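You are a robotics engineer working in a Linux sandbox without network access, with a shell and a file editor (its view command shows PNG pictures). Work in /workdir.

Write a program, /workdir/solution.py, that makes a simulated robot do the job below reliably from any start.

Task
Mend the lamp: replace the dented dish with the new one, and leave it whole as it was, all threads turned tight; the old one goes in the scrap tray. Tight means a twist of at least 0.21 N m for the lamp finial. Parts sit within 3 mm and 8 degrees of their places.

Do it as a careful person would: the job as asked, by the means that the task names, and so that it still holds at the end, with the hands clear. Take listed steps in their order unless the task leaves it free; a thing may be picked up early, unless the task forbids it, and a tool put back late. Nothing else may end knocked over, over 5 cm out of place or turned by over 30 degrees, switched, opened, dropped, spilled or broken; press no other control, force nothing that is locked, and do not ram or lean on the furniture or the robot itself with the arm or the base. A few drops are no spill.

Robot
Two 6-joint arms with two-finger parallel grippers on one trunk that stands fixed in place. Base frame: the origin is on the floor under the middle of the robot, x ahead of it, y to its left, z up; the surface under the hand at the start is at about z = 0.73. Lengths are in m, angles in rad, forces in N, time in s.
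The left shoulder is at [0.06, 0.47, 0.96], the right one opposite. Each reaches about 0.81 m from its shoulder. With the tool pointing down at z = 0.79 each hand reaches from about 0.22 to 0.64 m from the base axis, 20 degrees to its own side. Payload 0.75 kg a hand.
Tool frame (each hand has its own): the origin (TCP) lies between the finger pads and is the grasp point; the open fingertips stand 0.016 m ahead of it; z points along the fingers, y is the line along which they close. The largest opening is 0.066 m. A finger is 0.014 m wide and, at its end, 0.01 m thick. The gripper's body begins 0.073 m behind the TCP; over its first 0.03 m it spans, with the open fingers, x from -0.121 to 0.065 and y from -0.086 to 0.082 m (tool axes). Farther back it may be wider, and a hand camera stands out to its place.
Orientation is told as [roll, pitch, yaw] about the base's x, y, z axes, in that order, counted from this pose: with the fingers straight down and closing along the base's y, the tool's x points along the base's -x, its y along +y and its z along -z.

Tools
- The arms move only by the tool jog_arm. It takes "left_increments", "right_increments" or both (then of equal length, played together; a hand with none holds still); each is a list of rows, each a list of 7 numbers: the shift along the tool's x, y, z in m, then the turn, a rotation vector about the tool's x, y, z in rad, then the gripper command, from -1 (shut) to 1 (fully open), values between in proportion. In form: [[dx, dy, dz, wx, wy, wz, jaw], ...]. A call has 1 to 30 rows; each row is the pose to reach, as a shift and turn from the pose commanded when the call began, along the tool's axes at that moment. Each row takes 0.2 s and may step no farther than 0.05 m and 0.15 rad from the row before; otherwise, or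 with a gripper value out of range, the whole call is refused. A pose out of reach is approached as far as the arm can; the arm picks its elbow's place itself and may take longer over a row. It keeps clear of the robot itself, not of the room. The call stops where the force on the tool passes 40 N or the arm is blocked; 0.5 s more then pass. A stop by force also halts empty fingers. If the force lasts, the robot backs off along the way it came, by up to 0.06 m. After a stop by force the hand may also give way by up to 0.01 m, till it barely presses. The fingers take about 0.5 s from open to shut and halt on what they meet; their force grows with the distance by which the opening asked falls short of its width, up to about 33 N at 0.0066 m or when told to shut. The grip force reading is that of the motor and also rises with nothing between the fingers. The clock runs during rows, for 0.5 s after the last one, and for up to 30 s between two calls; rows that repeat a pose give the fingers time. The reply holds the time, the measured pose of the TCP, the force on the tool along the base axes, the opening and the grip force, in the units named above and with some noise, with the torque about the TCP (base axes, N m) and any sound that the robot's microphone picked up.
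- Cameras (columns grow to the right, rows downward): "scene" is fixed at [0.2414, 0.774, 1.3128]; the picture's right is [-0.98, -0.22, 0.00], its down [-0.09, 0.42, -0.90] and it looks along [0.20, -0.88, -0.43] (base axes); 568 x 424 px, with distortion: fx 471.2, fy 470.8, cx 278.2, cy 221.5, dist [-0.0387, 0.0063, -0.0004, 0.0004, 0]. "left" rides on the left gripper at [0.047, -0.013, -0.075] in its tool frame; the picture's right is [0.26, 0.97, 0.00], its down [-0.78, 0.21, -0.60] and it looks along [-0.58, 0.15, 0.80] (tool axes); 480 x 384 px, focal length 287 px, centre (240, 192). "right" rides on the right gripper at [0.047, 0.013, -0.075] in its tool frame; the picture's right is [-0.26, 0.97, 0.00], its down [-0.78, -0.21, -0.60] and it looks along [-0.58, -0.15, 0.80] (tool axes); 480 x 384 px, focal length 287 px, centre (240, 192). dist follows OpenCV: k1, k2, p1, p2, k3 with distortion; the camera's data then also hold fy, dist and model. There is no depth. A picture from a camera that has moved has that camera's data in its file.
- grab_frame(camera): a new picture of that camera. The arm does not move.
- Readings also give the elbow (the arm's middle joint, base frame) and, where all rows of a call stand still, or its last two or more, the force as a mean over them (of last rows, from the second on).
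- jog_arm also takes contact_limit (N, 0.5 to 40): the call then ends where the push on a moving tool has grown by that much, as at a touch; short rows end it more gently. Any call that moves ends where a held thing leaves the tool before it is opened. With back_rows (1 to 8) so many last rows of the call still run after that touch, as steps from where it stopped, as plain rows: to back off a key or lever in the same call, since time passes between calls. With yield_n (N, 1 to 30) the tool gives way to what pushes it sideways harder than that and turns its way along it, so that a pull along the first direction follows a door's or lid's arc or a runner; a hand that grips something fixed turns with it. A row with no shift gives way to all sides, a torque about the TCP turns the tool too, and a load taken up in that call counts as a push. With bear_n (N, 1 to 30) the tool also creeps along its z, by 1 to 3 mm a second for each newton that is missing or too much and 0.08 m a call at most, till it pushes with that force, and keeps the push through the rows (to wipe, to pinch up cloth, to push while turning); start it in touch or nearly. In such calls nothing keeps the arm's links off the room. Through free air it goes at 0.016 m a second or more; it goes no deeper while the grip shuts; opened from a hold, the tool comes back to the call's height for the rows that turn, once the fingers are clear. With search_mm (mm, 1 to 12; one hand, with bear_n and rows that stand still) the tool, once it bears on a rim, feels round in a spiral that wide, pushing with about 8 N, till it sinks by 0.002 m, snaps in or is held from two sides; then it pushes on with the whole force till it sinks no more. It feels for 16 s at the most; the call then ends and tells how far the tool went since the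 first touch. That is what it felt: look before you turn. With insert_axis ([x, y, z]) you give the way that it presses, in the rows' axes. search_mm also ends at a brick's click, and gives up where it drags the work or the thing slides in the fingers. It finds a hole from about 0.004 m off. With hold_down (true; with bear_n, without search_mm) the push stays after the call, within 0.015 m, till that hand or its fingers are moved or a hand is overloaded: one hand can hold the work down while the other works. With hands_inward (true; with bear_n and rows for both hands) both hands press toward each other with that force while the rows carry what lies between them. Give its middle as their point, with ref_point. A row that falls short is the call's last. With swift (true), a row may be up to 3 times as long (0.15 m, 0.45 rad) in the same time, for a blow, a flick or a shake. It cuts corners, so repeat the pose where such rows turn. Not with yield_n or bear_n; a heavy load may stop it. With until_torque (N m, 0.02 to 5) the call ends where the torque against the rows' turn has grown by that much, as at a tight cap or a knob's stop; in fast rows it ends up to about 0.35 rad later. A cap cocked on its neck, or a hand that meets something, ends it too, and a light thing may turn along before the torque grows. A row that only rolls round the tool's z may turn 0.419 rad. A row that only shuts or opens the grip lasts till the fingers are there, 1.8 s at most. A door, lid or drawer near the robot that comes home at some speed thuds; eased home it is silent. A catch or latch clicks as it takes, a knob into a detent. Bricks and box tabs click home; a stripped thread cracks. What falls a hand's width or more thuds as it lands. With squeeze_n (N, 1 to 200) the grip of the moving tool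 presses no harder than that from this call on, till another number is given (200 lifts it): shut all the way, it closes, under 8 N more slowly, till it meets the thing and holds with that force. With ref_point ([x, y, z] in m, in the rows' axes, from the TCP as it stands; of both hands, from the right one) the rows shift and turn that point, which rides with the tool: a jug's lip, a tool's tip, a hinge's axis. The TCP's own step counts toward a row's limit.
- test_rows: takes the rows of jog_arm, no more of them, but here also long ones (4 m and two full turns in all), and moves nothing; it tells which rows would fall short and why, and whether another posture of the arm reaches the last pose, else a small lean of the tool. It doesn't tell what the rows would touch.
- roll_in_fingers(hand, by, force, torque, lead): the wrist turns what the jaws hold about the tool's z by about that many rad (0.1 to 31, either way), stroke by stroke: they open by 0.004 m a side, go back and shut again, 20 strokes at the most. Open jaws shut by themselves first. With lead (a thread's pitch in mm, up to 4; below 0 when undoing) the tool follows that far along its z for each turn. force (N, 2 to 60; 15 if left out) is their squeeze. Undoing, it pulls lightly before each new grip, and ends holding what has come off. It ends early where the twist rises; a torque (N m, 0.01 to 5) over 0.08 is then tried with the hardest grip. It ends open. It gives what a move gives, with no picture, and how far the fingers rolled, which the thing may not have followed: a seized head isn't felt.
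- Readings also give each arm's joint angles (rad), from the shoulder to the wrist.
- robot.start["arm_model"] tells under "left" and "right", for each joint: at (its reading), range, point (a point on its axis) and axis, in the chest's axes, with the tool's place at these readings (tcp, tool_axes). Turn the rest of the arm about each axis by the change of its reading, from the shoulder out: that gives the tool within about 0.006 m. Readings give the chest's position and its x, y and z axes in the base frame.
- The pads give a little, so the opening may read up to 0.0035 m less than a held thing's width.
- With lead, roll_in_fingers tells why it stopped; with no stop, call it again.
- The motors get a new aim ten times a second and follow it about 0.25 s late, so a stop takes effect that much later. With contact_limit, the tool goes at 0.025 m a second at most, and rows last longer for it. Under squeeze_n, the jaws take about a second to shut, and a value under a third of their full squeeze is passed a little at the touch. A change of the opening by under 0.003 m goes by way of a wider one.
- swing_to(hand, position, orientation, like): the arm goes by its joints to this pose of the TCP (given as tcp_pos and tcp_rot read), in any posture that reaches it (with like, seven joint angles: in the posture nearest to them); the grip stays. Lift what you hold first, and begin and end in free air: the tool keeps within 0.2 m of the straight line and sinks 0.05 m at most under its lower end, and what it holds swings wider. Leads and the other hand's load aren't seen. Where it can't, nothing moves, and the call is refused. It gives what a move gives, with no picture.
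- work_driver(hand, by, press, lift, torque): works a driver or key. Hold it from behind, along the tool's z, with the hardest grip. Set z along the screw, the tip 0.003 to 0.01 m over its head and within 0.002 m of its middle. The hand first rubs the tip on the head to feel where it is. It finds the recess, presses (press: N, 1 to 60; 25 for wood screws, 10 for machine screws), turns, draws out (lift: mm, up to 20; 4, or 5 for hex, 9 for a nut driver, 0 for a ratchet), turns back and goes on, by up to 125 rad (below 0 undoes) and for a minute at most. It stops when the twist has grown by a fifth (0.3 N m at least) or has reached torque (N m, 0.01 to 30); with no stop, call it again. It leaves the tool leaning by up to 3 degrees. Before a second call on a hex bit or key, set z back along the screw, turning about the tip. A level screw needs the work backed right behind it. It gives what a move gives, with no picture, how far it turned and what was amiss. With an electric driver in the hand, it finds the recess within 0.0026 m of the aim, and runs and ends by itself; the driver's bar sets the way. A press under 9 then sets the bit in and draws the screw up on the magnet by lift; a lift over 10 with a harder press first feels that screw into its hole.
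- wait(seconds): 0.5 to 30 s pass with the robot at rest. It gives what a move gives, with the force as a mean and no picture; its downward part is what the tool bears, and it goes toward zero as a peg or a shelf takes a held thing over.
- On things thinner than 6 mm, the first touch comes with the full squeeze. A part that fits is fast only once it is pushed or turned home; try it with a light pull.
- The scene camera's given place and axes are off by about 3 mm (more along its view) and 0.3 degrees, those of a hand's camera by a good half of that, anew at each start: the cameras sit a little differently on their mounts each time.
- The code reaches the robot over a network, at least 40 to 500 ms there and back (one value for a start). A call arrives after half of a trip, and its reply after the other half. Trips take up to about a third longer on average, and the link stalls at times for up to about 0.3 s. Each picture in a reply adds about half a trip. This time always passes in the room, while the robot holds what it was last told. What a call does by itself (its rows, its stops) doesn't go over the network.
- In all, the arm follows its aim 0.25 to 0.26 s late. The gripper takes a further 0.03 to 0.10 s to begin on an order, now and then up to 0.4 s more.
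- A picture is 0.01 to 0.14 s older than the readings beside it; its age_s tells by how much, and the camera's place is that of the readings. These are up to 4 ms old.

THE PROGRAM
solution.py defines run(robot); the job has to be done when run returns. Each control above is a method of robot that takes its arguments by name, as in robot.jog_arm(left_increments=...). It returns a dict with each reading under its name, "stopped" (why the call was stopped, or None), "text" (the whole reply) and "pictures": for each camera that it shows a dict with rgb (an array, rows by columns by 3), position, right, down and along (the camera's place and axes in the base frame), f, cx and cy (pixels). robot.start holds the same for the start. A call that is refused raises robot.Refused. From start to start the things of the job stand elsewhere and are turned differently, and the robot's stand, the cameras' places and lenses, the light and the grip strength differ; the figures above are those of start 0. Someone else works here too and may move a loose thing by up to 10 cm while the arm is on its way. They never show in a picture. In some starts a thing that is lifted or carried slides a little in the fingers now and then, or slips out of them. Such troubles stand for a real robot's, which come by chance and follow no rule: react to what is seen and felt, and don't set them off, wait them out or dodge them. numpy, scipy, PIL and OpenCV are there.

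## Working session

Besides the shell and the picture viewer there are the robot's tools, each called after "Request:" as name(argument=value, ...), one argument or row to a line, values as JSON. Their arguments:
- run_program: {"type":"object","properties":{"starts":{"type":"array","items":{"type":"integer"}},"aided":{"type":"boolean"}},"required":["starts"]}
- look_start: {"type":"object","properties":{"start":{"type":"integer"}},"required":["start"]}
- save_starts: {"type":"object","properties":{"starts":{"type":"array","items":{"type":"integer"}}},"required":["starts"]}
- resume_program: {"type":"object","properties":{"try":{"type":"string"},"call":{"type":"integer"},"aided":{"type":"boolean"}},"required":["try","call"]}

Start 0 reads:
time_s: 0.0
left_tcp_pos: [0.2772, 0.0801, 1.0679]
left_tcp_rot: [0.012, 0.008, -0.003]
left_wrist_force: [-0.1, -0.2, 0.9]
left_wrist_torque: [0.02, 0.01, 0.01]
left_width: 0.066
left_grasp_force: 0.0
left_joint angles: [1.061, 0.326, 0.0, 1.103, 0.002, 1.728, 1.059]
left_elbow: [0.1348, 0.339, 1.2228]
right_tcp_pos: [0.3648, -0.2789, 1.0692]
right_tcp_rot: [-0.009, 0.01, 0.002]
right_wrist_force: [0.2, -0.7, 0.7]
right_wrist_torque: [0.03, -0.03, 0.0]
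right_width: 0.066
right_grasp_force: 0.0
right_joint angles: [0.562, 0.01, 0.0, 1.529, -0.002, 1.618, 0.559]
right_elbow: [0.1145, -0.4358, 1.2582]
chest position: [0.0, -0.0, 0.96]
chest axes: [[1.0, 0.0, 0.0], [0.0, 1.0, 0.0], [0.0, 0.0, 1.0]]
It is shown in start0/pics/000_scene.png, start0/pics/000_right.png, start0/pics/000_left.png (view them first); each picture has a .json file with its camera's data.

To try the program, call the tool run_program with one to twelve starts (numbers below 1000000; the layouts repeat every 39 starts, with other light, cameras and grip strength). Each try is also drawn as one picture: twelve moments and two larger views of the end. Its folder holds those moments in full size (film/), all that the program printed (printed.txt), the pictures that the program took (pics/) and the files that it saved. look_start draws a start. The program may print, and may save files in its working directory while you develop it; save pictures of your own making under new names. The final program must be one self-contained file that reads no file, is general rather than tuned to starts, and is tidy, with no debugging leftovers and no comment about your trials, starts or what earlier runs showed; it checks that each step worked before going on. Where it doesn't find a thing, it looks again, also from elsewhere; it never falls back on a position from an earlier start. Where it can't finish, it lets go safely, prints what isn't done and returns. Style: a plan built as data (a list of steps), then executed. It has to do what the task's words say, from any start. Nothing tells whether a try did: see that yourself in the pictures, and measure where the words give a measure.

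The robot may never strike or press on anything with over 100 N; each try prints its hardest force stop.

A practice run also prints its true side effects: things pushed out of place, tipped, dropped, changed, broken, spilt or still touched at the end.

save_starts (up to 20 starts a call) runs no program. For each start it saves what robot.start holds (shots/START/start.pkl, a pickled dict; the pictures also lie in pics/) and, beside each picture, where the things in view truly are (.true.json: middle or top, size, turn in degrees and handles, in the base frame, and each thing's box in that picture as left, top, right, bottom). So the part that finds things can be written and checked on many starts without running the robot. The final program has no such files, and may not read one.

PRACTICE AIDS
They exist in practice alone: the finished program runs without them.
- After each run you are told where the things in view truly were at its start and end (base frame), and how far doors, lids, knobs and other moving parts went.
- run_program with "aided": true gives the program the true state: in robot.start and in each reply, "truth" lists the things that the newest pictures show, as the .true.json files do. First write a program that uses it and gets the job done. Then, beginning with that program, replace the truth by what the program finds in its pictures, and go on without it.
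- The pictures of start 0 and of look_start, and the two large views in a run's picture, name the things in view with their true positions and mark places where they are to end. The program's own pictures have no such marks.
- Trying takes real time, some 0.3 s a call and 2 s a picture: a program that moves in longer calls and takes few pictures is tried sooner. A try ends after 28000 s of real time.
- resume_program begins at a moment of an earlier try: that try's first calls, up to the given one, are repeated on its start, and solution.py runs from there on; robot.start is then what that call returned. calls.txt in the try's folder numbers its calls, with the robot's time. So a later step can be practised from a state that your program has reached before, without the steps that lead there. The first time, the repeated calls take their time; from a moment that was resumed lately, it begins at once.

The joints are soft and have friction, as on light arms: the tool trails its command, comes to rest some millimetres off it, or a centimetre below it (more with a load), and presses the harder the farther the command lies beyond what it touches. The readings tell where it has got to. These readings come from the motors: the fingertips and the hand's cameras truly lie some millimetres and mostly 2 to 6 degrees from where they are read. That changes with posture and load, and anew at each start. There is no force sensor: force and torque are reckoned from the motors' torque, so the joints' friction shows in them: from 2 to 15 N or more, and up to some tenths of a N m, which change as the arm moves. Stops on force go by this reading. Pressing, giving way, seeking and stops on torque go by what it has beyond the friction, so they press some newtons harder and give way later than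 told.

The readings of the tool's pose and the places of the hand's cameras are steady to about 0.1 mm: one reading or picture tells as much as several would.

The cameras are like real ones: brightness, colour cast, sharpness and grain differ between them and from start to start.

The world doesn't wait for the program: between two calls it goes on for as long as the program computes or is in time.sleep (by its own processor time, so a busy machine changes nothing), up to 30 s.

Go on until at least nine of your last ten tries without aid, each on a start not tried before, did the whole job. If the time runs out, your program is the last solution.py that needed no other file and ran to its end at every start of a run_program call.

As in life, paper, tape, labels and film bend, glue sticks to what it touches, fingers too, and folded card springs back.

```bash
cd /workdir; ls -laR . | head -50; cat start0/pics/*.json; nproc; free -g; python3 -c "import cv2, scipy, numpy; print(cv2.__version__, scipy.__version__, numpy.__version__)"
```

```text
.:
total 16
drwxr-xr-x  4 agent agent 4096 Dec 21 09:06 .
drwxr-xr-x 22 root  root  4096 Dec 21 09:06 ..
drwxr-xr-x  2 agent agent 4096 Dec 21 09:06 pics
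drwxr-xr-x  3 agent agent 4096 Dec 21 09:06 start0

./pics:
total 8
drwxr-xr-x 2 agent agent 4096 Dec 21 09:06 .
drwxr-xr-x 4 agent agent 4096 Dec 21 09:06 ..

./start0:
total 12
drwxr-xr-x 3 agent agent 4096 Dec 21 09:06 .
drwxr-xr-x 4 agent agent 4096 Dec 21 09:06 ..
drwxr-xr-x 2 agent agent 4096 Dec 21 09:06 pics

./start0/pics:
total 804
drwxr-xr-x 2 agent agent   4096 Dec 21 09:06 .
drwxr-xr-x 3 agent agent   4096 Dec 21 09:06 ..
-rw-r--r-- 1 agent agent    198 Jan  1  1970 000_left.json
-rw-r--r-- 1 agent agent 232467 Jan  1  1970 000_left.png
-rw-r--r-- 1 agent agent    197 Jan  1  1970 000_right.json
-rw-r--r-- 1 agent agent 247594 Jan  1  1970 000_right.png
-rw-r--r-- 1 agent agent    276 Jan  1  1970 000_scene.json
-rw-r--r-- 1 agent agent 316382 Jan  1  1970 000_scene.png
{"position": [0.2302, 0.0664, 1.1438], "right": [-0.2533, 0.9673, 0.0144], "down": [0.7811, 0.1957, 0.5929], "along": [0.5707, 0.1615, -0.8052], "f": 287.0, "cx": 240.0, "cy": 192.0, "age_s": 0.028}{"position": [0.3187, -0.2658, 1.1451], "right": [0.2545, 0.967, -0.0115], "down": [0.7825, -0.199, 0.59], "along": [0.5682, -0.1592, -0.8073], "f": 287.0, "cx": 240.0, "cy": 192.0, "age_s": 0.031}{"position": [0.2414, 0.774, 1.3128], "right": [-0.9757, -0.2193, 0.0], "down": [-0.094, 0.4184, -0.9034], "along": [0.1981, -0.8814, -0.4288], "f": 471.2, "cx": 278.2, "cy": 221.5, "fy": 470.8, "dist": [-0.0387, 0.0063, -0.0004, 0.0004, 0], "model": "radial", "age_s": 0.103}2
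               total        used        free      shared  buff/cache   available
Mem:               3           0           3           0           0           3
Swap:              0           0           0
4.12.0 1.16.1 2.3.5
```

View /workdir/start0/pics/000_scene.png

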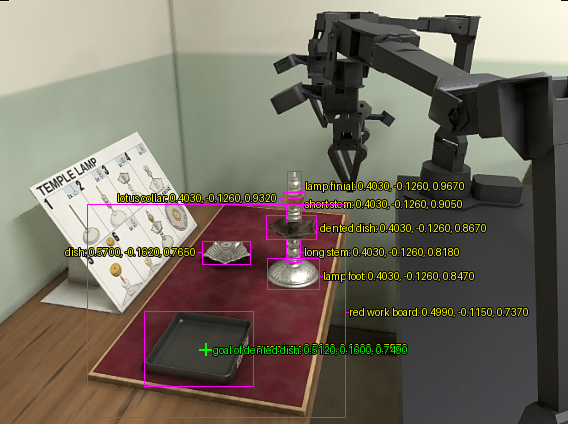

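View /workdir/start0/pics/000_right.png

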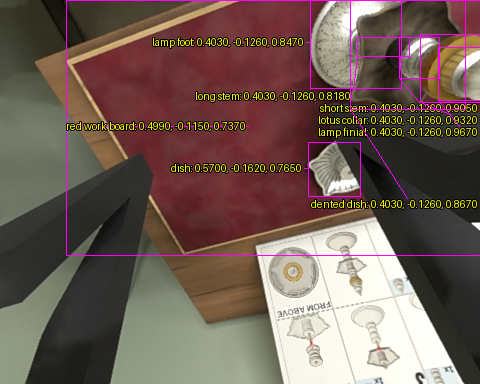

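View /workdir/start0/pics/000_left.png

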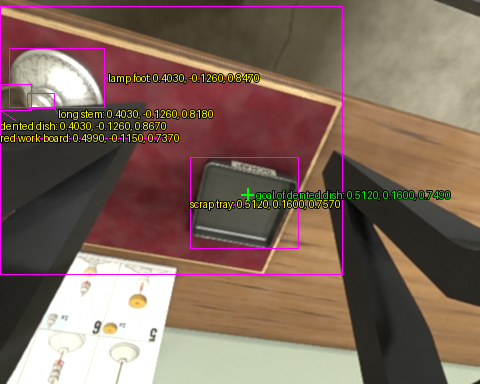

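Request:
save_starts(
  starts=[0,1,2,3,4,5,6,7,8,9,10,11,12,13,14,15,16,17,18,19],
)

```text
shots/0: start.pkl, pics/000_scene.true.json, pics/000_right.true.json, pics/000_left.true.json
shots/1: start.pkl, pics/000_scene.true.json, pics/000_right.true.json, pics/000_left.true.json
shots/2: start.pkl, pics/000_scene.true.json, pics/000_right.true.json, pics/000_left.true.json
shots/3: start.pkl, pics/000_scene.true.json, pics/000_right.true.json, pics/000_left.true.json
shots/4: start.pkl, pics/000_scene.true.json, pics/000_right.true.json, pics/000_left.true.json
shots/5: start.pkl, pics/000_scene.true.json, pics/000_right.true.json, pics/000_left.true.json
shots/6: start.pkl, pics/000_scene.true.json, pics/000_right.true.json, pics/000_left.true.json
shots/7: start.pkl, pics/000_scene.true.json, pics/000_right.true.json, pics/000_left.true.json
shots/8: start.pkl, pics/000_scene.true.json, pics/000_right.true.json, pics/000_left.true.json
shots/9: start.pkl, pics/000_scene.true.json, pics/000_right.true.json, pics/000_left.true.json
shots/10: start.pkl, pics/000_scene.true.json, pics/000_right.true.json, pics/000_left.true.json
shots/11: start.pkl, pics/000_scene.true.json, pics/000_right.true.json, pics/000_left.true.json
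shots/12: start.pkl, pics/000_scene.true.json, pics/000_right.true.json, pics/000_left.true.json
shots/13: start.pkl, pics/000_scene.true.json, pics/000_right.true.json, pics/000_left.true.json
shots/14: start.pkl, pics/000_scene.true.json, pics/000_right.true.json, pics/000_left.true.json
shots/15: start.pkl, pics/000_scene.true.json, pics/000_right.true.json, pics/000_left.true.json
shots/16: start.pkl, pics/000_scene.true.json, pics/000_right.true.json, pics/000_left.true.json
shots/17: start.pkl, pics/000_scene.true.json, pics/000_right.true.json, pics/000_left.true.json
shots/18: start.pkl, pics/000_scene.true.json, pics/000_right.true.json, pics/000_left.true.json
shots/19: start.pkl, pics/000_scene.true.json, pics/000_right.true.json, pics/000_left.true.json
```

Request:
look_start(
  start=1,
)

```text
time_s: 0.0
left_tcp_pos: [0.304, 0.1809, 1.1066]
left_tcp_rot: [0.012, 0.01, -0.001]
left_wrist_force: [-0.6, -0.5, 0.8]
left_wrist_torque: [0.01, 0.05, 0.0]
left_width: 0.0659
left_grasp_force: 0.1
left_joint angles: [0.869, 0.089, 0.0, 1.304, 0.0, 1.763, 0.867]
left_elbow: [0.1159, 0.4063, 1.2513]
right_tcp_pos: [0.2667, -0.1101, 1.0978]
right_tcp_rot: [-0.012, 0.009, 0.003]
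right_wrist_force: [0.0, -0.6, -0.7]
right_wrist_torque: [0.02, -0.01, -0.02]
right_width: 0.0662
right_grasp_force: 0.1
right_joint angles: [1.049, 0.22, 0.0, 1.157, 0.002, 1.78, 1.044]
right_elbow: [0.1238, -0.3647, 1.2404]
chest position: [0.0, 0.0, 0.96]
chest axes: [[1.0, 0.0, 0.0], [0.0, 1.0, 0.0], [0.0, 0.0, 1.0]]
head pan, tilt: [-0.051, 0.991]
pictures: runs/002_start1/pics/000_scene.png, runs/002_start1/pics/000_right.png, runs/002_start1/pics/000_left.png
```

```bash
cd /workdir; cat shots/0/pics/000_scene.true.json; echo; python3 -c "
import pickle,pprint
d=pickle.load(open('shots/0/start.pkl','rb'))
for k,v in d.items():
    if k=='pictures':
        for c,p in v.items(): print(c,{a:(b if a!='rgb' else b.shape) for a,b in p.items()})
    else: print(k,repr(v))
"
```

```text
{"time_s": 0.0, "things": [{"name": "lamp foot", "centre": [0.403, -0.126, 0.847], "size": [0.116, 0.116, 0.204], "yaw": -45.0, "tilt": 0, "foot_top_z": [0.745, 0.948], "box": [267, 258, 319, 289]}, {"name": "long stem", "centre": [0.403, -0.126, 0.818], "size": [0.03, 0.03, 0.058], "yaw": -45.0, "tilt": 0, "foot_top_z": [0.789, 0.847], "box": [286, 239, 300, 262]}, {"name": "dish", "centre": [0.57, -0.162, 0.765], "size": [0.104, 0.099, 0.04], "yaw": -94.0, "tilt": 0, "foot_top_z": [0.745, 0.785], "box": [202, 241, 250, 264]}, {"name": "short stem", "centre": [0.403, -0.126, 0.905], "size": [0.03, 0.03, 0.036], "yaw": -45.0, "tilt": 0, "foot_top_z": [0.887, 0.923], "box": [286, 204, 301, 221]}, {"name": "lotus collar", "centre": [0.403, -0.126, 0.932], "size": [0.043, 0.043, 0.018], "yaw": -45.0, "tilt": 0, "foot_top_z": [0.923, 0.941], "box": [283, 192, 305, 205]}, {"name": "lamp finial", "centre": [0.403, -0.126, 0.967], "size": [0.029, 0.029, 0.052], "yaw": -45.0, "tilt": 0, "foot_top_z":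 [0.941, 0.993], "box": [287, 171, 301, 198]}, {"name": "dented dish", "centre": [0.403, -0.126, 0.867], "size": [0.104, 0.099, 0.04], "yaw": -45.0, "tilt": 0, "foot_top_z": [0.847, 0.887], "box": [266, 215, 316, 239]}, {"name": "scrap tray", "top": [0.512, 0.16, 0.749], "size": [0.144, 0.144], "yaw": -90.0}, {"name": "red work board", "centre": [0.499, -0.115, 0.737], "size": [0.74, 0.37, 0.015], "yaw": -90.0, "tilt": 0, "foot_top_z": [0.73, 0.745], "box": [87, 204, 345, 417]}, {"name": "scrap tray", "centre": [0.512, 0.16, 0.757], "size": [0.15, 0.15, 0.024], "yaw": -90.0, "tilt": 0, "foot_top_z": [0.745, 0.769], "box": [144, 311, 253, 386]}]}
stopped None
text 'time_s: 0.0\nleft_tcp_pos: [0.2772, 0.0801, 1.0679]\nleft_tcp_rot: [0.012, 0.008, -0.003]\nleft_wrist_force: [-0.1, -0.2, 0.9]\nleft_wrist_torque: [0.02, 0.01, 0.01]\nleft_width: 0.066\nleft_grasp_force: 0.0\nleft_joint angles: [1.061, 0.326, 0.0, 1.103, 0.002, 1.728, 1.059]\nleft_elbow: [0.1348, 0.339, 1.2228]\nright_tcp_pos: [0.3648, -0.2789, 1.0692]\nright_tcp_rot: [-0.009, 0.01, 0.002]\nright_wrist_force: [0.2, -0.7, 0.7]\nright_wrist_torque: [0.03, -0.03, 0.0]\nright_width: 0.066\nright_grasp_force: 0.0\nright_joint angles: [0.562, 0.01, 0.0, 1.529, -0.002, 1.618, 0.559]\nright_elbow: [0.1145, -0.4358, 1.2582]\nchest position: [0.0, -0.0, 0.96]\nchest axes: [[1.0, 0.0, 0.0], [0.0, 1.0, 0.0], [0.0, 0.0, 1.0]]'
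time_s 0.0
left_tcp_pos [0.2772, 0.0801, 1.0679]
left_tcp_rot [0.012, 0.008, -0.003]
left_wrist_force [-0.1, -0.2, 0.9]
left_wrist_torque [0.02, 0.01, 0.01]
left_width 0.066
left_grasp_force 0.0
left_joint angles [1.061, 0.326, 0.0, 1.103, 0.002, 1.728, 1.059]
left_elbow [0.1348, 0.339, 1.2228]
right_tcp_pos [0.3648, -0.2789, 1.0692]
right_tcp_rot [-0.009, 0.01, 0.002]
right_wrist_force [0.2, -0.7, 0.7]
right_wrist_torque [0.03, -0.03, 0.0]
right_width 0.066
right_grasp_force 0.0
right_joint angles [0.562, 0.01, 0.0, 1.529, -0.002, 1.618, 0.559]
right_elbow [0.1145, -0.4358, 1.2582]
chest position [0.0, -0.0, 0.96]
chest axes [[1.0, 0.0, 0.0], [0.0, 1.0, 0.0], [0.0, 0.0, 1.0]]
scene {'position': array([0.2414, 0.774 , 1.3128]), 'right': array([-0.9757, -0.2193,  0.    ]), 'down': array([-0.094 ,  0.4184, -0.9034]), 'along': array([ 0.1981, -0.8814, -0.4288]), 'f': 471.2, 'cx': 278.2, 'cy': 221.5, 'fy': 470.8, 'dist': array([-0.0387,  0.0063, -0.0004,  0.0004,  0.    ]), 'model': 'radial', 'age_s': 0.103, 'rgb': (424, 568, 3)}
right {'position': array([ 0.3187, -0.2658,  1.1451]), 'right': array([ 0.2545,  0.967 , -0.0115]), 'down': array([ 0.7825, -0.199 ,  0.59  ]), 'along': array([ 0.5682, -0.1592, -0.8073]), 'f': 287.0, 'cx': 240.0, 'cy': 192.0, 'age_s': 0.031, 'rgb': (384, 480, 3)}
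left {'position': array([0.2302, 0.0664, 1.1438]), 'right': array([-0.2533,  0.9673,  0.0144]), 'down': array([0.7811, 0.1957, 0.5929]), 'along': array([ 0.5707,  0.1615, -0.8052]), 'f': 287.0, 'cx': 240.0, 'cy': 192.0, 'age_s': 0.028, 'rgb': (384, 480, 3)}
arm_model {'left': {'at': [1.06203, 0.32585, 0.0, 1.10305, 0.00192, 1.72788, 1.05854], 'range': [[-3.05433, 3.05433], [-1.81514, 1.22173], [0.0, 0.0], [0.03491, 3.10669], [-3.05433, 3.05433], [-1.8326, 2.19911], [-3.05433, 3.05433]], 'point': [[0.06, 0.47, -0.0481], [0.06, 0.47, 0.0], [0.06, 0.47, 0.0], [0.1343, 0.3369, 0.2652], [0.2307, 0.164, 0.2934], [0.2789, 0.0775, 0.3076], [0.278, 0.0788, 0.2029]], 'axis': [[0.0, 0.0, -1.0], [0.8733, 0.4872, 0.0], [0.0, 0.0, 0.0], [0.8733, 0.4872, 0.0], [-0.4823, 0.8645, -0.1414], [0.8734, 0.4869, -0.0019], [0.009, -0.0123, 0.9999]], 'slides': [False, False, False, False, False, False, False], 'tcp': [0.2772, 0.08, 0.1079], 'tool_axes': [[-1.0, 0.0028, 0.0083], [0.0029, 0.9999, 0.0123], [-0.0082, 0.0123, -0.9999]]}, 'right': {'at': [0.56112, 0.0103, 0.0, 1.52908, -0.00175, 1.6174, 0.55903], 'range': [[-3.05433, 3.05433], [-1.81514, 1.22173], [0.0, 0.0], [0.03491, 3.10669], [-3.05433, 3.05433], [-1.8326, 2.19911], [-3.05433, 3.05433]], 'point': [[0.06, -0.47, -0.048], [0.06, -0.47, 0.0], [0.06, -0.47, 0.0], [0.113, -0.4367, 0.2994], [0.2823, -0.3303, 0.3057], [0.3669, -0.2771, 0.3088], [0.3656, -0.2781, 0.2041]], 'axis': [[0.0, 0.0, 1.0], [-0.5322, 0.8466, 0.0], [0.0, 0.0, 0.0], [-0.5322, 0.8466, 0.0], [0.8462, 0.5319, 0.0315], [-0.5321, 0.8467, -0.0017], [-0.012, -0.0095, -0.9999]], 'slides': [False, False, False, False, False, False, False], 'tcp': [0.3646, -0.279, 0.1091], 'tool_axes': [[-0.9999, -0.0013, 0.0112], [-0.0014, 1.0, -0.0095], [-0.0112, -0.0095, -0.9999]]}}
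```

Request:
save_starts(
  starts=[20,21,22,23,24,25,26,27,28,29,30,31,32,33,34,35,36,37,38],
)

```text
shots/20: start.pkl, pics/000_scene.true.json, pics/000_right.true.json, pics/000_left.true.json
shots/21: start.pkl, pics/000_scene.true.json, pics/000_right.true.json, pics/000_left.true.json
shots/22: start.pkl, pics/000_scene.true.json, pics/000_right.true.json, pics/000_left.true.json
shots/23: start.pkl, pics/000_scene.true.json, pics/000_right.true.json, pics/000_left.true.json
shots/24: start.pkl, pics/000_scene.true.json, pics/000_right.true.json, pics/000_left.true.json
shots/25: start.pkl, pics/000_scene.true.json, pics/000_right.true.json, pics/000_left.true.json
shots/26: start.pkl, pics/000_scene.true.json, pics/000_right.true.json, pics/000_left.true.json
shots/27: start.pkl, pics/000_scene.true.json, pics/000_right.true.json, pics/000_left.true.json
shots/28: start.pkl, pics/000_scene.true.json, pics/000_right.true.json, pics/000_left.true.json
shots/29: start.pkl, pics/000_scene.true.json, pics/000_right.true.json, pics/000_left.true.json
shots/30: start.pkl, pics/000_scene.true.json, pics/000_right.true.json, pics/000_left.true.json
shots/31: start.pkl, pics/000_scene.true.json, pics/000_right.true.json, pics/000_left.true.json
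shots/32: start.pkl, pics/000_scene.true.json, pics/000_right.true.json, pics/000_left.true.json
shots/33: start.pkl, pics/000_scene.true.json, pics/000_right.true.json, pics/000_left.true.json
shots/34: start.pkl, pics/000_scene.true.json, pics/000_right.true.json, pics/000_left.true.json
shots/35: start.pkl, pics/000_scene.true.json, pics/000_right.true.json, pics/000_left.true.json
shots/36: start.pkl, pics/000_scene.true.json, pics/000_right.true.json, pics/000_left.true.json
shots/37: start.pkl, pics/000_scene.true.json, pics/000_right.true.json, pics/000_left.true.json
shots/38: start.pkl, pics/000_scene.true.json, pics/000_right.true.json, pics/000_left.true.json
```

View /workdir/runs/002_start1/pics/000_scene.png

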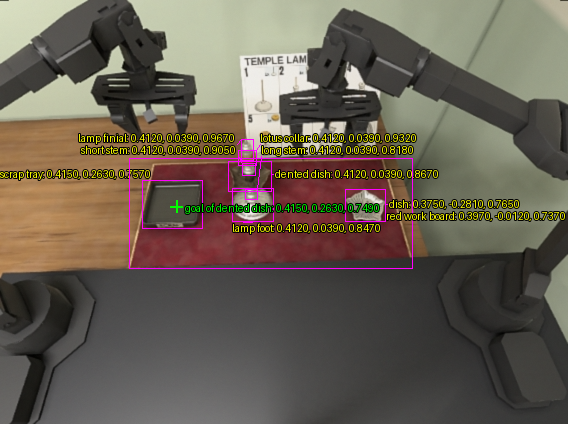

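```bash
cd /workdir; mkdir -p dev; cat > dev/survey.py <<'E'
import pickle,json,numpy as np,cv2
for s in range(39):
    d=pickle.load(open(f'shots/{s}/start.pkl','rb'))
    T={}
    for c in ('left','right','scene'):
        for t in json.load(open(f'shots/{s}/pics/000_{c}.true.json'))['things']:
            if 'centre' in t: T[t['name']]=t
    p=d['pictures']['scene']
    print(s,'cam',p['position'],p['rgb'].shape[:2],round(p['f']),'|',' '.join(f"{n.split()[-1][:5]}:{T[n]['centre']},{T[n]['yaw']:.0f}" for n in ('lamp foot','dish','scrap tray','red work board') if n in T), [n for n in T if n not in ('lamp foot','dish','scrap tray','red work board','long stem','short stem','lotus collar','lamp finial','dented dish')])
    print('     ',[(n[:6],T[n]['size'],T[n]['foot_top_z'][0],T[n]['yaw']) for n in ('lamp foot','long stem','dented dish','short stem','lotus collar','lamp finial','dish','red work board') if n in T])
ims=[]
for s in range(39):
    d=pickle.load(open(f'shots/{s}/start.pkl','rb'))
    im=cv2.resize(d['pictures']['scene']['rgb'],(480,360))[:,:,::-1].copy()
    cv2.putText(im,str(s),(5,25),0,0.8,(0,255,255),2)
    ims.append(im)
ims.append(ims[0]*0)
for k in range(0,40,12):
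    g=ims[k:k+12]
    while len(g)%4: g.append(ims[0]*0)
    cv2.imwrite(f'dev/sheet{k//12}.png',np.vstack([np.hstack(g[i:i+4]) for i in range(0,len(g),4)]))
E
python3 dev/survey.py
```

```text
0 cam [0.2414 0.774  1.3128] (424, 568) 471 | foot:[0.403, -0.126, 0.847],-45 dish:[0.57, -0.162, 0.765],-94 tray:[0.512, 0.16, 0.757],-90 board:[0.499, -0.115, 0.737],-90 []
      [('lamp f', [0.116, 0.116, 0.204], 0.745, -45.0), ('long s', [0.03, 0.03, 0.058], 0.789, -45.0), ('dented', [0.104, 0.099, 0.04], 0.847, -45.0), ('short ', [0.03, 0.03, 0.036], 0.887, -45.0), ('lotus ', [0.043, 0.043, 0.018], 0.923, -45.0), ('lamp f', [0.029, 0.029, 0.052], 0.941, -45.0), ('dish', [0.104, 0.099, 0.04], 0.745, -94.0), ('red wo', [0.74, 0.37, 0.015], 0.73, -90.0)]
1 cam [-0.1369 -0.0035  1.4933] (424, 568) 319 | foot:[0.412, 0.039, 0.847],-133 dish:[0.375, -0.281, 0.765],-132 tray:[0.415, 0.263, 0.757],-91 board:[0.397, -0.012, 0.737],-91 []
      [('lamp f', [0.116, 0.116, 0.204], 0.745, -133.0), ('long s', [0.03, 0.03, 0.058], 0.789, -133.0), ('dented', [0.104, 0.099, 0.04], 0.847, -133.0), ('short ', [0.03, 0.03, 0.036], 0.887, -133.0), ('lotus ', [0.043, 0.043, 0.018], 0.923, -133.0), ('lamp f', [0.029, 0.029, 0.052], 0.941, -133.0), ('dish', [0.104, 0.099, 0.04], 0.745, -132.0), ('red wo', [0.74, 0.37, 0.015], 0.73, -91.0)]
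2 cam [-0.1834  0.6873  1.2863] (424, 568) 565 | foot:[0.306, 0.107, 0.847],-101 dish:[0.395, -0.204, 0.765],179 tray:[0.355, 0.31, 0.757],-89 board:[0.343, 0.035, 0.737],-89 []
      [('lamp f', [0.116, 0.116, 0.204], 0.745, -101.0), ('long s', [0.03, 0.03, 0.058], 0.789, -101.0), ('dented', [0.104, 0.099, 0.04], 0.847, -101.0), ('short ', [0.03, 0.03, 0.036], 0.887, -101.0), ('lotus ', [0.043, 0.043, 0.018], 0.923, -101.0), ('lamp f', [0.029, 0.029, 0.052], 0.941, -101.0), ('dish', [0.104, 0.099, 0.04], 0.745, 179.0), ('red wo', [0.74, 0.37, 0.015], 0.73, -89.0)]
3 cam [-0.4043  0.7671  2.1714] (424, 568) 565 | foot:[0.359, -0.101, 0.847],-91 dish:[0.398, -0.337, 0.765],-44 tray:[0.417, 0.249, 0.757],-90 board:[0.402, -0.026, 0.737],-90 []
      [('lamp f', [0.116, 0.116, 0.204], 0.745, -91.0), ('long s', [0.03, 0.03, 0.058], 0.789, -91.0), ('dented', [0.104, 0.099, 0.04], 0.847, -91.0), ('short ', [0.03, 0.03, 0.036], 0.887, -91.0), ('lotus ', [0.043, 0.043, 0.018], 0.923, -91.0), ('lamp f', [0.029, 0.029, 0.052], 0.941, -91.0), ('dish', [0.104, 0.099, 0.04], 0.745, -44.0), ('red wo', [0.74, 0.37, 0.015], 0.73, -90.0)]
4 cam [-0.2353  0.922   2.1646] (424, 568) 565 | foot:[0.334, -0.052, 0.847],-77 dish:[0.329, -0.289, 0.765],-11 tray:[0.462, 0.273, 0.757],-90 board:[0.444, -0.002, 0.737],-90 []
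      [('lamp f', [0.116, 0.116, 0.204], 0.745, -77.0), ('long s', [0.03, 0.03, 0.058], 0.789, -77.0), ('dented', [0.104, 0.099, 0.04], 0.847, -77.0), ('short ', [0.03, 0.03, 0.036], 0.887, -77.0), ('lotus ', [0.043, 0.043, 0.018], 0.923, -77.0), ('lamp f', [0.029, 0.029, 0.052], 0.941, -77.0), ('dish', [0.104, 0.099, 0.04], 0.745, -11.0), ('red wo', [0.74, 0.37, 0.015], 0.73, -90.0)]
5 cam [-0.1916  0.4689  1.235 ] (424, 568) 469 | foot:[0.332, -0.145, 0.847],-130 dish:[0.431, -0.344, 0.765],-108 tray:[0.406, 0.085, 0.757],-89 board:[0.395, -0.19, 0.737],-89 ['leaflet']
      [('lamp f', [0.116, 0.116, 0.204], 0.745, -130.0), ('long s', [0.03, 0.03, 0.058], 0.789, -130.0), ('dented', [0.104, 0.099, 0.04], 0.847, -130.0), ('short ', [0.03, 0.03, 0.036], 0.887, -130.0), ('lotus ', [0.043, 0.043, 0.018], 0.923, -130.0), ('lamp f', [0.029, 0.029, 0.052], 0.941, -130.0), ('dish', [0.104, 0.099, 0.04], 0.745, -108.0), ('red wo', [0.74, 0.37, 0.015], 0.73, -89.0)]
6 cam [0.0478 0.7008 1.326 ] (424, 568) 565 | foot:[0.377, -0.045, 0.847],-137 dish:[0.367, -0.321, 0.765],-16 tray:[0.457, 0.255, 0.757],-89 board:[0.446, -0.02, 0.737],-89 []
      [('lamp f', [0.116, 0.116, 0.204], 0.745, -137.0), ('long s', [0.03, 0.03, 0.058], 0.789, -137.0), ('dented', [0.104, 0.099, 0.04], 0.847, -137.0), ('short ', [0.03, 0.03, 0.036], 0.887, -137.0), ('lotus ', [0.043, 0.043, 0.018], 0.923, -137.0), ('lamp f', [0.029, 0.029, 0.052], 0.941, -137.0), ('dish', [0.104, 0.099, 0.04], 0.745, -16.0), ('red wo', [0.74, 0.37, 0.015], 0.73, -89.0)]
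7 cam [0.0729 0.7055 1.235 ] (424, 568) 428 | foot:[0.411, -0.041, 0.847],-38 dish:[0.432, -0.223, 0.765],70 tray:[0.417, 0.202, 0.757],-90 board:[0.4, -0.073, 0.737],-90 []
      [('lamp f', [0.116, 0.116, 0.204], 0.745, -38.0), ('long s', [0.03, 0.03, 0.058], 0.789, -38.0), ('dented', [0.104, 0.099, 0.04], 0.847, -38.0), ('short ', [0.03, 0.03, 0.036], 0.887, -38.0), ('lotus ', [0.043, 0.043, 0.018], 0.923, -38.0), ('lamp f', [0.029, 0.029, 0.052], 0.941, -38.0), ('dish', [0.104, 0.099, 0.04], 0.745, 70.0), ('red wo', [0.74, 0.37, 0.015], 0.73, -90.0)]
8 cam [-0.2276  1.0823  1.9966] (424, 568) 565 | foot:[0.483, -0.105, 0.847],-90 dish:[0.366, -0.29, 0.765],-134 tray:[0.417, 0.249, 0.757],-90 board:[0.402, -0.026, 0.737],-90 []
      [('lamp f', [0.116, 0.116, 0.204], 0.745, -90.0), ('long s', [0.03, 0.03, 0.058], 0.789, -90.0), ('dented', [0.104, 0.099, 0.04], 0.847, -90.0), ('short ', [0.03, 0.03, 0.036], 0.887, -90.0), ('lotus ', [0.043, 0.043, 0.018], 0.923, -90.0), ('lamp f', [0.029, 0.029, 0.052], 0.941, -90.0), ('dish', [0.104, 0.099, 0.04], 0.745, -134.0), ('red wo', [0.74, 0.37, 0.015], 0.73, -90.0)]
9 cam [-0.4797  0.9336  1.9116] (424, 568) 565 | foot:[0.341, -0.151, 0.847],-81 dish:[0.501, -0.239, 0.765],35 tray:[0.467, 0.149, 0.757],-90 board:[0.452, -0.126, 0.737],-90 []
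      [('lamp f', [0.116, 0.116, 0.204], 0.745, -81.0), ('long s', [0.03, 0.03, 0.058], 0.789, -81.0), ('dented', [0.104, 0.099, 0.04], 0.847, -81.0), ('short ', [0.03, 0.03, 0.036], 0.887, -81.0), ('lotus ', [0.043, 0.043, 0.018], 0.923, -81.0), ('lamp f', [0.029, 0.029, 0.052], 0.941, -81.0), ('dish', [0.104, 0.099, 0.04], 0.745, 35.0), ('red wo', [0.74, 0.37, 0.015], 0.73, -90.0)]
10 cam [0.2418 0.7084 1.4321] (424, 568) 413 | foot:[0.399, -0.088, 0.847],-62 dish:[0.356, -0.273, 0.765],-42 tray:[0.456, 0.244, 0.757],-89 board:[0.444, -0.031, 0.737],-89 []
      [('lamp f', [0.116, 0.116, 0.204], 0.745, -62.0), ('long s', [0.03, 0.03, 0.058], 0.789, -62.0), ('dented', [0.104, 0.099, 0.04], 0.847, -62.0), ('short ', [0.03, 0.03, 0.036], 0.887, -62.0), ('lotus ', [0.043, 0.043, 0.018], 0.923, -62.0), ('lamp f', [0.029, 0.029, 0.052], 0.941, -62.0), ('dish', [0.104, 0.099, 0.04], 0.745, -42.0), ('red wo', [0.74, 0.37, 0.015], 0.73, -89.0)]
11 cam [0.0497 1.0727 1.2988] (424, 568) 565 | foot:[0.439, 0.04, 0.847],-100 dish:[0.463, -0.269, 0.765],41 tray:[0.468, 0.232, 0.757],-90 board:[0.453, -0.043, 0.737],-90 []
      [('lamp f', [0.116, 0.116, 0.204], 0.745, -100.0), ('long s', [0.03, 0.03, 0.058], 0.789, -100.0), ('dented', [0.104, 0.099, 0.04], 0.847, -100.0), ('short ', [0.03, 0.03, 0.036], 0.887, -100.0), ('lotus ', [0.043, 0.043, 0.018], 0.923, -100.0), ('lamp f', [0.029, 0.029, 0.052], 0.941, -100.0), ('dish', [0.104, 0.099, 0.04], 0.745, 41.0), ('red wo', [0.74, 0.37, 0.015], 0.73, -90.0)]
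12 cam [0.1437 0.4868 1.457 ] (424, 568) 443 | foot:[0.452, -0.11, 0.847],-138 dish:[0.476, -0.331, 0.765],8 tray:[0.467, 0.099, 0.757],-90 board:[0.452, -0.176, 0.737],-90 []
      [('lamp f', [0.116, 0.116, 0.204], 0.745, -138.0), ('long s', [0.03, 0.03, 0.058], 0.789, -138.0), ('dented', [0.104, 0.099, 0.04], 0.847, -138.0), ('short ', [0.03, 0.03, 0.036], 0.887, -138.0), ('lotus ', [0.043, 0.043, 0.018], 0.923, -138.0), ('lamp f', [0.029, 0.029, 0.052], 0.941, -138.0), ('dish', [0.104, 0.099, 0.04], 0.745, 8.0), ('red wo', [0.74, 0.37, 0.015], 0.73, -90.0)]
13 cam [0.1062 0.5995 1.4449] (424, 568) 444 | foot:[0.398, -0.054, 0.847],-149 dish:[0.369, -0.245, 0.765],149 tray:[0.367, 0.149, 0.757],-90 board:[0.352, -0.126, 0.737],-90 ['leaflet']
      [('lamp f', [0.116, 0.116, 0.204], 0.745, -149.0), ('long s', [0.03, 0.03, 0.058], 0.789, -149.0), ('dented', [0.104, 0.099, 0.04], 0.847, -149.0), ('short ', [0.03, 0.03, 0.036], 0.887, -149.0), ('lotus ', [0.043, 0.043, 0.018], 0.923, -149.0), ('lamp f', [0.029, 0.029, 0.052], 0.941, -149.0), ('dish', [0.104, 0.099, 0.04], 0.745, 149.0), ('red wo', [0.74, 0.37, 0.015], 0.73, -90.0)]
14 cam [-0.4529  0.8389  2.0421] (424, 568) 565 | foot:[0.35, -0.182, 0.847],-55 dish:[0.524, -0.212, 0.765],14 tray:[0.464, 0.167, 0.757],-89 board:[0.452, -0.108, 0.737],-89 []
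      [('lamp f', [0.116, 0.116, 0.204], 0.745, -55.0), ('long s', [0.03, 0.03, 0.058], 0.789, -55.0), ('dented', [0.104, 0.099, 0.04], 0.847, -55.0), ('short ', [0.03, 0.03, 0.036], 0.887, -55.0), ('lotus ', [0.043, 0.043, 0.018], 0.923, -55.0), ('lamp f', [0.029, 0.029, 0.052], 0.941, -55.0), ('dish', [0.104, 0.099, 0.04], 0.745, 14.0), ('red wo', [0.74, 0.37, 0.015], 0.73, -89.0)]
15 cam [-0.0071  0.3844  1.6264] (424, 568) 565 | foot:[0.34, -0.048, 0.847],-70 dish:[0.455, -0.351, 0.765],38 tray:[0.471, 0.212, 0.757],-91 board:[0.453, -0.063, 0.737],-91 []
      [('lamp f', [0.116, 0.116, 0.204], 0.745, -70.0), ('long s', [0.03, 0.03, 0.058], 0.789, -70.0), ('dented', [0.104, 0.099, 0.04], 0.847, -70.0), ('short ', [0.03, 0.03, 0.036], 0.887, -70.0), ('lotus ', [0.043, 0.043, 0.018], 0.923, -70.0), ('lamp f', [0.029, 0.029, 0.052], 0.941, -70.0), ('dish', [0.104, 0.099, 0.04], 0.745, 38.0), ('red wo', [0.74, 0.37, 0.015], 0.73, -91.0)]
16 cam [0.1992 0.7531 1.4246] (424, 568) 470 | foot:[0.409, 0.009, 0.847],-107 dish:[0.32, -0.141, 0.765],-21 tray:[0.419, 0.208, 0.757],-90 board:[0.403, -0.067, 0.737],-90 []
      [('lamp f', [0.116, 0.116, 0.204], 0.745, -107.0), ('long s', [0.03, 0.03, 0.058], 0.789, -107.0), ('dented', [0.104, 0.099, 0.04], 0.847, -107.0), ('short ', [0.03, 0.03, 0.036], 0.887, -107.0), ('lotus ', [0.043, 0.043, 0.018], 0.923, -107.0), ('lamp f', [0.029, 0.029, 0.052], 0.941, -107.0), ('dish', [0.104, 0.099, 0.04], 0.745, -21.0), ('red wo', [0.74, 0.37, 0.015], 0.73, -90.0)]
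17 cam [ 0.2221 -0.4925  1.5699] (424, 568) 565 | foot:[0.481, 0.098, 0.847],-91 dish:[0.484, -0.068, 0.765],157 tray:[0.455, 0.307, 0.757],-89 board:[0.443, 0.032, 0.737],-89 []
      [('lamp f', [0.116, 0.116, 0.204], 0.745, -91.0), ('long s', [0.03, 0.03, 0.058], 0.789, -91.0), ('dented', [0.104, 0.099, 0.04], 0.847, -91.0), ('short ', [0.03, 0.03, 0.036], 0.887, -91.0), ('lotus ', [0.043, 0.043, 0.018], 0.923, -91.0), ('lamp f', [0.029, 0.029, 0.052], 0.941, -91.0), ('dish', [0.104, 0.099, 0.04], 0.745, 157.0), ('red wo', [0.74, 0.37, 0.015], 0.73, -89.0)]
18 cam [-0.1924  1.0024  1.2885] (424, 568) 565 | foot:[0.373, 0.004, 0.847],-141 dish:[0.355, -0.296, 0.765],-47 tray:[0.471, 0.248, 0.757],-91 board:[0.45, -0.026, 0.737],-91 []
      [('lamp f', [0.116, 0.116, 0.204], 0.745, -141.0), ('long s', [0.03, 0.03, 0.058], 0.789, -141.0), ('dented', [0.104, 0.099, 0.04], 0.847, -141.0), ('short ', [0.03, 0.03, 0.036], 0.887, -141.0), ('lotus ', [0.043, 0.043, 0.018], 0.923, -141.0), ('lamp f', [0.029, 0.029, 0.052], 0.941, -141.0), ('dish', [0.104, 0.099, 0.04], 0.745, -47.0), ('red wo', [0.74, 0.37, 0.015], 0.73, -91.0)]
19 cam [0.06   0.7328 1.3122] (424, 568) 446 | foot:[0.378, -0.021, 0.847],-44 dish:[0.334, -0.314, 0.765],-71 tray:[0.369, 0.202, 0.757],-91 board:[0.35, -0.073, 0.737],-91 ['leaflet']
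      [('lamp f', [0.116, 0.116, 0.204], 0.745, -44.0), ('long s', [0.03, 0.03, 0.058], 0.789, -44.0), ('dented', [0.104, 0.099, 0.04], 0.847, -44.0), ('short ', [0.03, 0.03, 0.036], 0.887, -44.0), ('lotus ', [0.043, 0.043, 0.018], 0.923, -44.0), ('lamp f', [0.029, 0.029, 0.052], 0.941, -44.0), ('dish', [0.104, 0.099, 0.04], 0.745, -71.0), ('red wo', [0.74, 0.37, 0.015], 0.73, -91.0)]
20 cam [0.1337 0.6347 1.4463] (424, 568) 404 | foot:[0.418, -0.114, 0.847],-59 dish:[0.37, -0.324, 0.765],77 tray:[0.369, 0.203, 0.757],-91 board:[0.348, -0.071, 0.737],-91 []
      [('lamp f', [0.116, 0.116, 0.204], 0.745, -59.0), ('long s', [0.03, 0.03, 0.058], 0.789, -59.0), ('dented', [0.104, 0.099, 0.04], 0.847, -59.0), ('short ', [0.03, 0.03, 0.036], 0.887, -59.0), ('lotus ', [0.043, 0.043, 0.018], 0.923, -59.0), ('lamp f', [0.029, 0.029, 0.052], 0.941, -59.0), ('dish', [0.104, 0.099, 0.04], 0.745, 77.0), ('red wo', [0.74, 0.37, 0.015], 0.73, -91.0)]
21 cam [0.1502 0.7301 1.2467] (424, 568) 416 | foot:[0.391, -0.135, 0.847],-49 dish:[0.351, -0.339, 0.765],140 tray:[0.409, 0.203, 0.757],-90 board:[0.396, -0.073, 0.737],-90 []
      [('lamp f', [0.116, 0.116, 0.204], 0.745, -49.0), ('long s', [0.03, 0.03, 0.058], 0.789, -49.0), ('dented', [0.104, 0.099, 0.04], 0.847, -49.0), ('short ', [0.03, 0.03, 0.036], 0.887, -49.0), ('lotus ', [0.043, 0.043, 0.018], 0.923, -49.0), ('lamp f', [0.029, 0.029, 0.052], 0.941, -49.0), ('dish', [0.104, 0.099, 0.04], 0.745, 140.0), ('red wo', [0.74, 0.37, 0.015], 0.73, -90.0)]
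22 cam [-0.4792  1.6294  1.9966] (424, 568) 565 | foot:[0.514, -0.106, 0.847],-146 dish:[0.336, -0.243, 0.765],159 tray:[0.456, 0.234, 0.757],-89 board:[0.444, -0.041, 0.737],-89 []
      [('lamp f', [0.116, 0.116, 0.204], 0.745, -146.0), ('long s', [0.03, 0.03, 0.058], 0.789, -146.0), ('dented', [0.104, 0.099, 0.04], 0.847, -146.0), ('short ', [0.03, 0.03, 0.036], 0.887, -146.0), ('lotus ', [0.043, 0.043, 0.018], 0.923, -146.0), ('lamp f', [0.029, 0.029, 0.052], 0.941, -146.0), ('dish', [0.104, 0.099, 0.04], 0.745, 159.0), ('red wo', [0.74, 0.37, 0.015], 0.73, -89.0)]
23 cam [0.1251 0.6449 1.458 ] (424, 568) 536 | foot:[0.336, -0.068, 0.847],-142 dish:[0.333, -0.232, 0.765],-17 tray:[0.368, 0.147, 0.757],-91 board:[0.349, -0.128, 0.737],-91 ['leaflet']
      [('lamp f', [0.116, 0.116, 0.204], 0.745, -142.0), ('long s', [0.03, 0.03, 0.058], 0.789, -142.0), ('dented', [0.104, 0.099, 0.04], 0.847, -142.0), ('short ', [0.03, 0.03, 0.036], 0.887, -142.0), ('lotus ', [0.043, 0.043, 0.018], 0.923, -142.0), ('lamp f', [0.029, 0.029, 0.052], 0.941, -142.0), ('dish', [0.104, 0.099, 0.04], 0.745, -17.0), ('red wo', [0.74, 0.37, 0.015], 0.73, -91.0)]
24 cam [-0.4742  0.9432  2.125 ] (424, 568) 565 | foot:[0.306, 0.056, 0.847],-34 dish:[0.335, -0.116, 0.765],178 tray:[0.364, 0.307, 0.757],-90 board:[0.349, 0.032, 0.737],-90 ['leaflet']
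      [('lamp f', [0.116, 0.116, 0.204], 0.745, -34.0), ('long s', [0.03, 0.03, 0.058], 0.789, -34.0), ('dented', [0.104, 0.099, 0.04], 0.847, -34.0), ('short ', [0.03, 0.03, 0.036], 0.887, -34.0), ('lotus ', [0.043, 0.043, 0.018], 0.923, -34.0), ('lamp f', [0.029, 0.029, 0.052], 0.941, -34.0), ('dish', [0.104, 0.099, 0.04], 0.745, 178.0), ('red wo', [0.74, 0.37, 0.015], 0.73, -90.0)]
25 cam [0.1579 0.7006 1.4109] (424, 568) 498 | foot:[0.342, 0.002, 0.847],-111 dish:[0.378, -0.265, 0.765],-48 tray:[0.456, 0.252, 0.757],-90 board:[0.441, -0.023, 0.737],-90 []
      [('lamp f', [0.116, 0.116, 0.204], 0.745, -111.0), ('long s', [0.03, 0.03, 0.058], 0.789, -111.0), ('dented', [0.104, 0.099, 0.04], 0.847, -111.0), ('short ', [0.03, 0.03, 0.036], 0.887, -111.0), ('lotus ', [0.043, 0.043, 0.018], 0.923, -111.0), ('lamp f', [0.029, 0.029, 0.052], 0.941, -111.0), ('dish', [0.104, 0.099, 0.04], 0.745, -48.0), ('red wo', [0.74, 0.37, 0.015], 0.73, -90.0)]
26 cam [0.1582 0.6214 1.5219] (424, 568) 448 | foot:[0.347, -0.012, 0.847],-121 dish:[0.429, -0.298, 0.765],-112 tray:[0.461, 0.253, 0.757],-89 board:[0.451, -0.022, 0.737],-89 []
      [('lamp f', [0.116, 0.116, 0.204], 0.745, -121.0), ('long s', [0.03, 0.03, 0.058], 0.789, -121.0), ('dented', [0.104, 0.099, 0.04], 0.847, -121.0), ('short ', [0.03, 0.03, 0.036], 0.887, -121.0), ('lotus ', [0.043, 0.043, 0.018], 0.923, -121.0), ('lamp f', [0.029, 0.029, 0.052], 0.941, -121.0), ('dish', [0.104, 0.099, 0.04], 0.745, -112.0), ('red wo', [0.74, 0.37, 0.015], 0.73, -89.0)]
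27 cam [-1.0397  2.0847  1.8924] (424, 568) 565 | foot:[0.376, -0.12, 0.847],-70 dish:[0.311, -0.341, 0.765],66 tray:[0.417, 0.199, 0.757],-90 board:[0.402, -0.076, 0.737],-90 []
      [('lamp f', [0.116, 0.116, 0.204], 0.745, -70.0), ('long s', [0.03, 0.03, 0.058], 0.789, -70.0), ('dented', [0.104, 0.099, 0.04], 0.847, -70.0), ('short ', [0.03, 0.03, 0.036], 0.887, -70.0), ('lotus ', [0.043, 0.043, 0.018], 0.923, -70.0), ('lamp f', [0.029, 0.029, 0.052], 0.941, -70.0), ('dish', [0.104, 0.099, 0.04], 0.745, 66.0), ('red wo', [0.74, 0.37, 0.015], 0.73, -90.0)]
28 cam [-0.1041  0.6962  1.8092] (424, 568) 565 | foot:[0.475, -0.065, 0.847],-112 dish:[0.329, -0.308, 0.765],-178 tray:[0.469, 0.167, 0.757],-90 board:[0.452, -0.108, 0.737],-90 []
      [('lamp f', [0.116, 0.116, 0.204], 0.745, -112.0), ('long s', [0.03, 0.03, 0.058], 0.789, -112.0), ('dented', [0.104, 0.099, 0.04], 0.847, -112.0), ('short ', [0.03, 0.03, 0.036], 0.887, -112.0), ('lotus ', [0.043, 0.043, 0.018], 0.923, -112.0), ('lamp f', [0.029, 0.029, 0.052], 0.941, -112.0), ('dish', [0.104, 0.099, 0.04], 0.745, -178.0), ('red wo', [0.74, 0.37, 0.015], 0.73, -90.0)]
29 cam [0.2111 0.684  1.4307] (424, 568) 444 | foot:[0.391, 0.048, 0.847],-140 dish:[0.461, -0.294, 0.765],-46 tray:[0.468, 0.237, 0.757],-91 board:[0.447, -0.037, 0.737],-91 []
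      [('lamp f', [0.116, 0.116, 0.204], 0.745, -140.0), ('long s', [0.03, 0.03, 0.058], 0.789, -140.0), ('dented', [0.104, 0.099, 0.04], 0.847, -140.0), ('short ', [0.03, 0.03, 0.036], 0.887, -140.0), ('lotus ', [0.043, 0.043, 0.018], 0.923, -140.0), ('lamp f', [0.029, 0.029, 0.052], 0.941, -140.0), ('dish', [0.104, 0.099, 0.04], 0.745, -46.0), ('red wo', [0.74, 0.37, 0.015], 0.73, -91.0)]
30 cam [-0.1172  1.1722  1.9333] (424, 568) 565 | foot:[0.376, 0.037, 0.847],-40 dish:[0.385, -0.293, 0.765],7 tray:[0.469, 0.246, 0.757],-90 board:[0.456, -0.029, 0.737],-90 []
      [('lamp f', [0.116, 0.116, 0.204], 0.745, -40.0), ('long s', [0.03, 0.03, 0.058], 0.789, -40.0), ('dented', [0.104, 0.099, 0.04], 0.847, -40.0), ('short ', [0.03, 0.03, 0.036], 0.887, -40.0), ('lotus ', [0.043, 0.043, 0.018], 0.923, -40.0), ('lamp f', [0.029, 0.029, 0.052], 0.941, -40.0), ('dish', [0.104, 0.099, 0.04], 0.745, 7.0), ('red wo', [0.74, 0.37, 0.015], 0.73, -90.0)]
31 cam [ 0.2823 -0.5501  1.588 ] (424, 568) 563 | foot:[0.445, 0.04, 0.847],-110 dish:[0.423, -0.141, 0.765],104 tray:[0.472, 0.233, 0.757],-90 board:[0.457, -0.042, 0.737],-90 []
      [('lamp f', [0.116, 0.116, 0.204], 0.745, -110.0), ('long s', [0.03, 0.03, 0.058], 0.789, -110.0), ('dented', [0.104, 0.099, 0.04], 0.847, -110.0), ('short ', [0.03, 0.03, 0.036], 0.887, -110.0), ('lotus ', [0.043, 0.043, 0.018], 0.923, -110.0), ('lamp f', [0.029, 0.029, 0.052], 0.941, -110.0), ('dish', [0.104, 0.099, 0.04], 0.745, 104.0), ('red wo', [0.74, 0.37, 0.015], 0.73, -90.0)]
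32 cam [-0.0274  0.5272  1.6908] (424, 568) 560 | foot:[0.349, -0.191, 0.847],-142 dish:[0.463, -0.373, 0.765],150 []
      [('lamp f', [0.116, 0.116, 0.204], 0.745, -142.0), ('long s', [0.03, 0.03, 0.058], 0.789, -142.0), ('dented', [0.104, 0.099, 0.04], 0.847, -142.0), ('short ', [0.03, 0.03, 0.036], 0.887, -142.0), ('lotus ', [0.043, 0.043, 0.018], 0.923, -142.0), ('lamp f', [0.029, 0.029, 0.052], 0.941, -142.0), ('dish', [0.104, 0.099, 0.04], 0.745, 150.0)]
33 cam [ 0.1343 -0.5748  1.6614] (424, 568) 514 | foot:[0.374, -0.178, 0.847],-97 dish:[0.361, -0.372, 0.765],115 tray:[0.467, 0.099, 0.757],-90 board:[0.452, -0.176, 0.737],-90 []
      [('lamp f', [0.116, 0.116, 0.204], 0.745, -97.0), ('long s', [0.03, 0.03, 0.058], 0.789, -97.0), ('dented', [0.104, 0.099, 0.04], 0.847, -97.0), ('short ', [0.03, 0.03, 0.036], 0.887, -97.0), ('lotus ', [0.043, 0.043, 0.018], 0.923, -97.0), ('lamp f', [0.029, 0.029, 0.052], 0.941, -97.0), ('dish', [0.104, 0.099, 0.04], 0.745, 115.0), ('red wo', [0.74, 0.37, 0.015], 0.73, -90.0)]
34 cam [0.0356 0.8231 1.2409] (424, 568) 497 | foot:[0.297, 0.016, 0.847],-50 dish:[0.363, -0.222, 0.765],-163 tray:[0.362, 0.26, 0.757],-90 board:[0.349, -0.016, 0.737],-90 []
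      [('lamp f', [0.116, 0.116, 0.204], 0.745, -50.0), ('long s', [0.03, 0.03, 0.058], 0.789, -50.0), ('dented', [0.104, 0.099, 0.04], 0.847, -50.0), ('short ', [0.03, 0.03, 0.036], 0.887, -50.0), ('lotus ', [0.043, 0.043, 0.018], 0.923, -50.0), ('lamp f', [0.029, 0.029, 0.052], 0.941, -50.0), ('dish', [0.104, 0.099, 0.04], 0.745, -163.0), ('red wo', [0.74, 0.37, 0.015], 0.73, -90.0)]
35 cam [ 0.0127 -0.5779  1.5613] (424, 568) 528 | foot:[0.474, -0.146, 0.847],-82 dish:[0.343, -0.329, 0.765],22 tray:[0.462, 0.186, 0.757],-90 board:[0.448, -0.089, 0.737],-90 []
      [('lamp f', [0.116, 0.116, 0.204], 0.745, -82.0), ('long s', [0.03, 0.03, 0.058], 0.789, -82.0), ('dented', [0.104, 0.099, 0.04], 0.847, -82.0), ('short ', [0.03, 0.03, 0.036], 0.887, -82.0), ('lotus ', [0.043, 0.043, 0.018], 0.923, -82.0), ('lamp f', [0.029, 0.029, 0.052], 0.941, -82.0), ('dish', [0.104, 0.099, 0.04], 0.745, 22.0), ('red wo', [0.74, 0.37, 0.015], 0.73, -90.0)]
36 cam [ 0.2655 -0.5289  1.6698] (424, 568) 531 | foot:[0.379, -0.003, 0.847],-122 dish:[0.466, -0.253, 0.765],40 tray:[0.467, 0.199, 0.757],-90 board:[0.452, -0.076, 0.737],-90 []
      [('lamp f', [0.116, 0.116, 0.204], 0.745, -122.0), ('long s', [0.03, 0.03, 0.058], 0.789, -122.0), ('dented', [0.104, 0.099, 0.04], 0.847, -122.0), ('short ', [0.03, 0.03, 0.036], 0.887, -122.0), ('lotus ', [0.043, 0.043, 0.018], 0.923, -122.0), ('lamp f', [0.029, 0.029, 0.052], 0.941, -122.0), ('dish', [0.104, 0.099, 0.04], 0.745, 40.0), ('red wo', [0.74, 0.37, 0.015], 0.73, -90.0)]
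37 cam [-0.1258  0.8457  1.9147] (424, 568) 565 | foot:[0.299, -0.16, 0.847],-55 dish:[0.451, -0.374, 0.765],-106 []
      [('lamp f', [0.116, 0.116, 0.204], 0.745, -55.0), ('long s', [0.03, 0.03, 0.058], 0.789, -55.0), ('dented', [0.104, 0.099, 0.04], 0.847, -55.0), ('short ', [0.03, 0.03, 0.036], 0.887, -55.0), ('lotus ', [0.043, 0.043, 0.018], 0.923, -55.0), ('lamp f', [0.029, 0.029, 0.052], 0.941, -55.0), ('dish', [0.104, 0.099, 0.04], 0.745, -106.0)]
38 cam [-0.0877  0.9682  2.0773] (424, 568) 565 | foot:[0.454, -0.06, 0.847],-79 dish:[0.342, -0.322, 0.765],-157 tray:[0.465, 0.133, 0.757],-90 board:[0.449, -0.142, 0.737],-90 []
      [('lamp f', [0.116, 0.116, 0.204], 0.745, -79.0), ('long s', [0.03, 0.03, 0.058], 0.789, -79.0), ('dented', [0.104, 0.099, 0.04], 0.847, -79.0), ('short ', [0.03, 0.03, 0.036], 0.887, -79.0), ('lotus ', [0.043, 0.043, 0.018], 0.923, -79.0), ('lamp f', [0.029, 0.029, 0.052], 0.941, -79.0), ('dish', [0.104, 0.099, 0.04], 0.745, -157.0), ('red wo', [0.74, 0.37, 0.015], 0.73, -90.0)]
```

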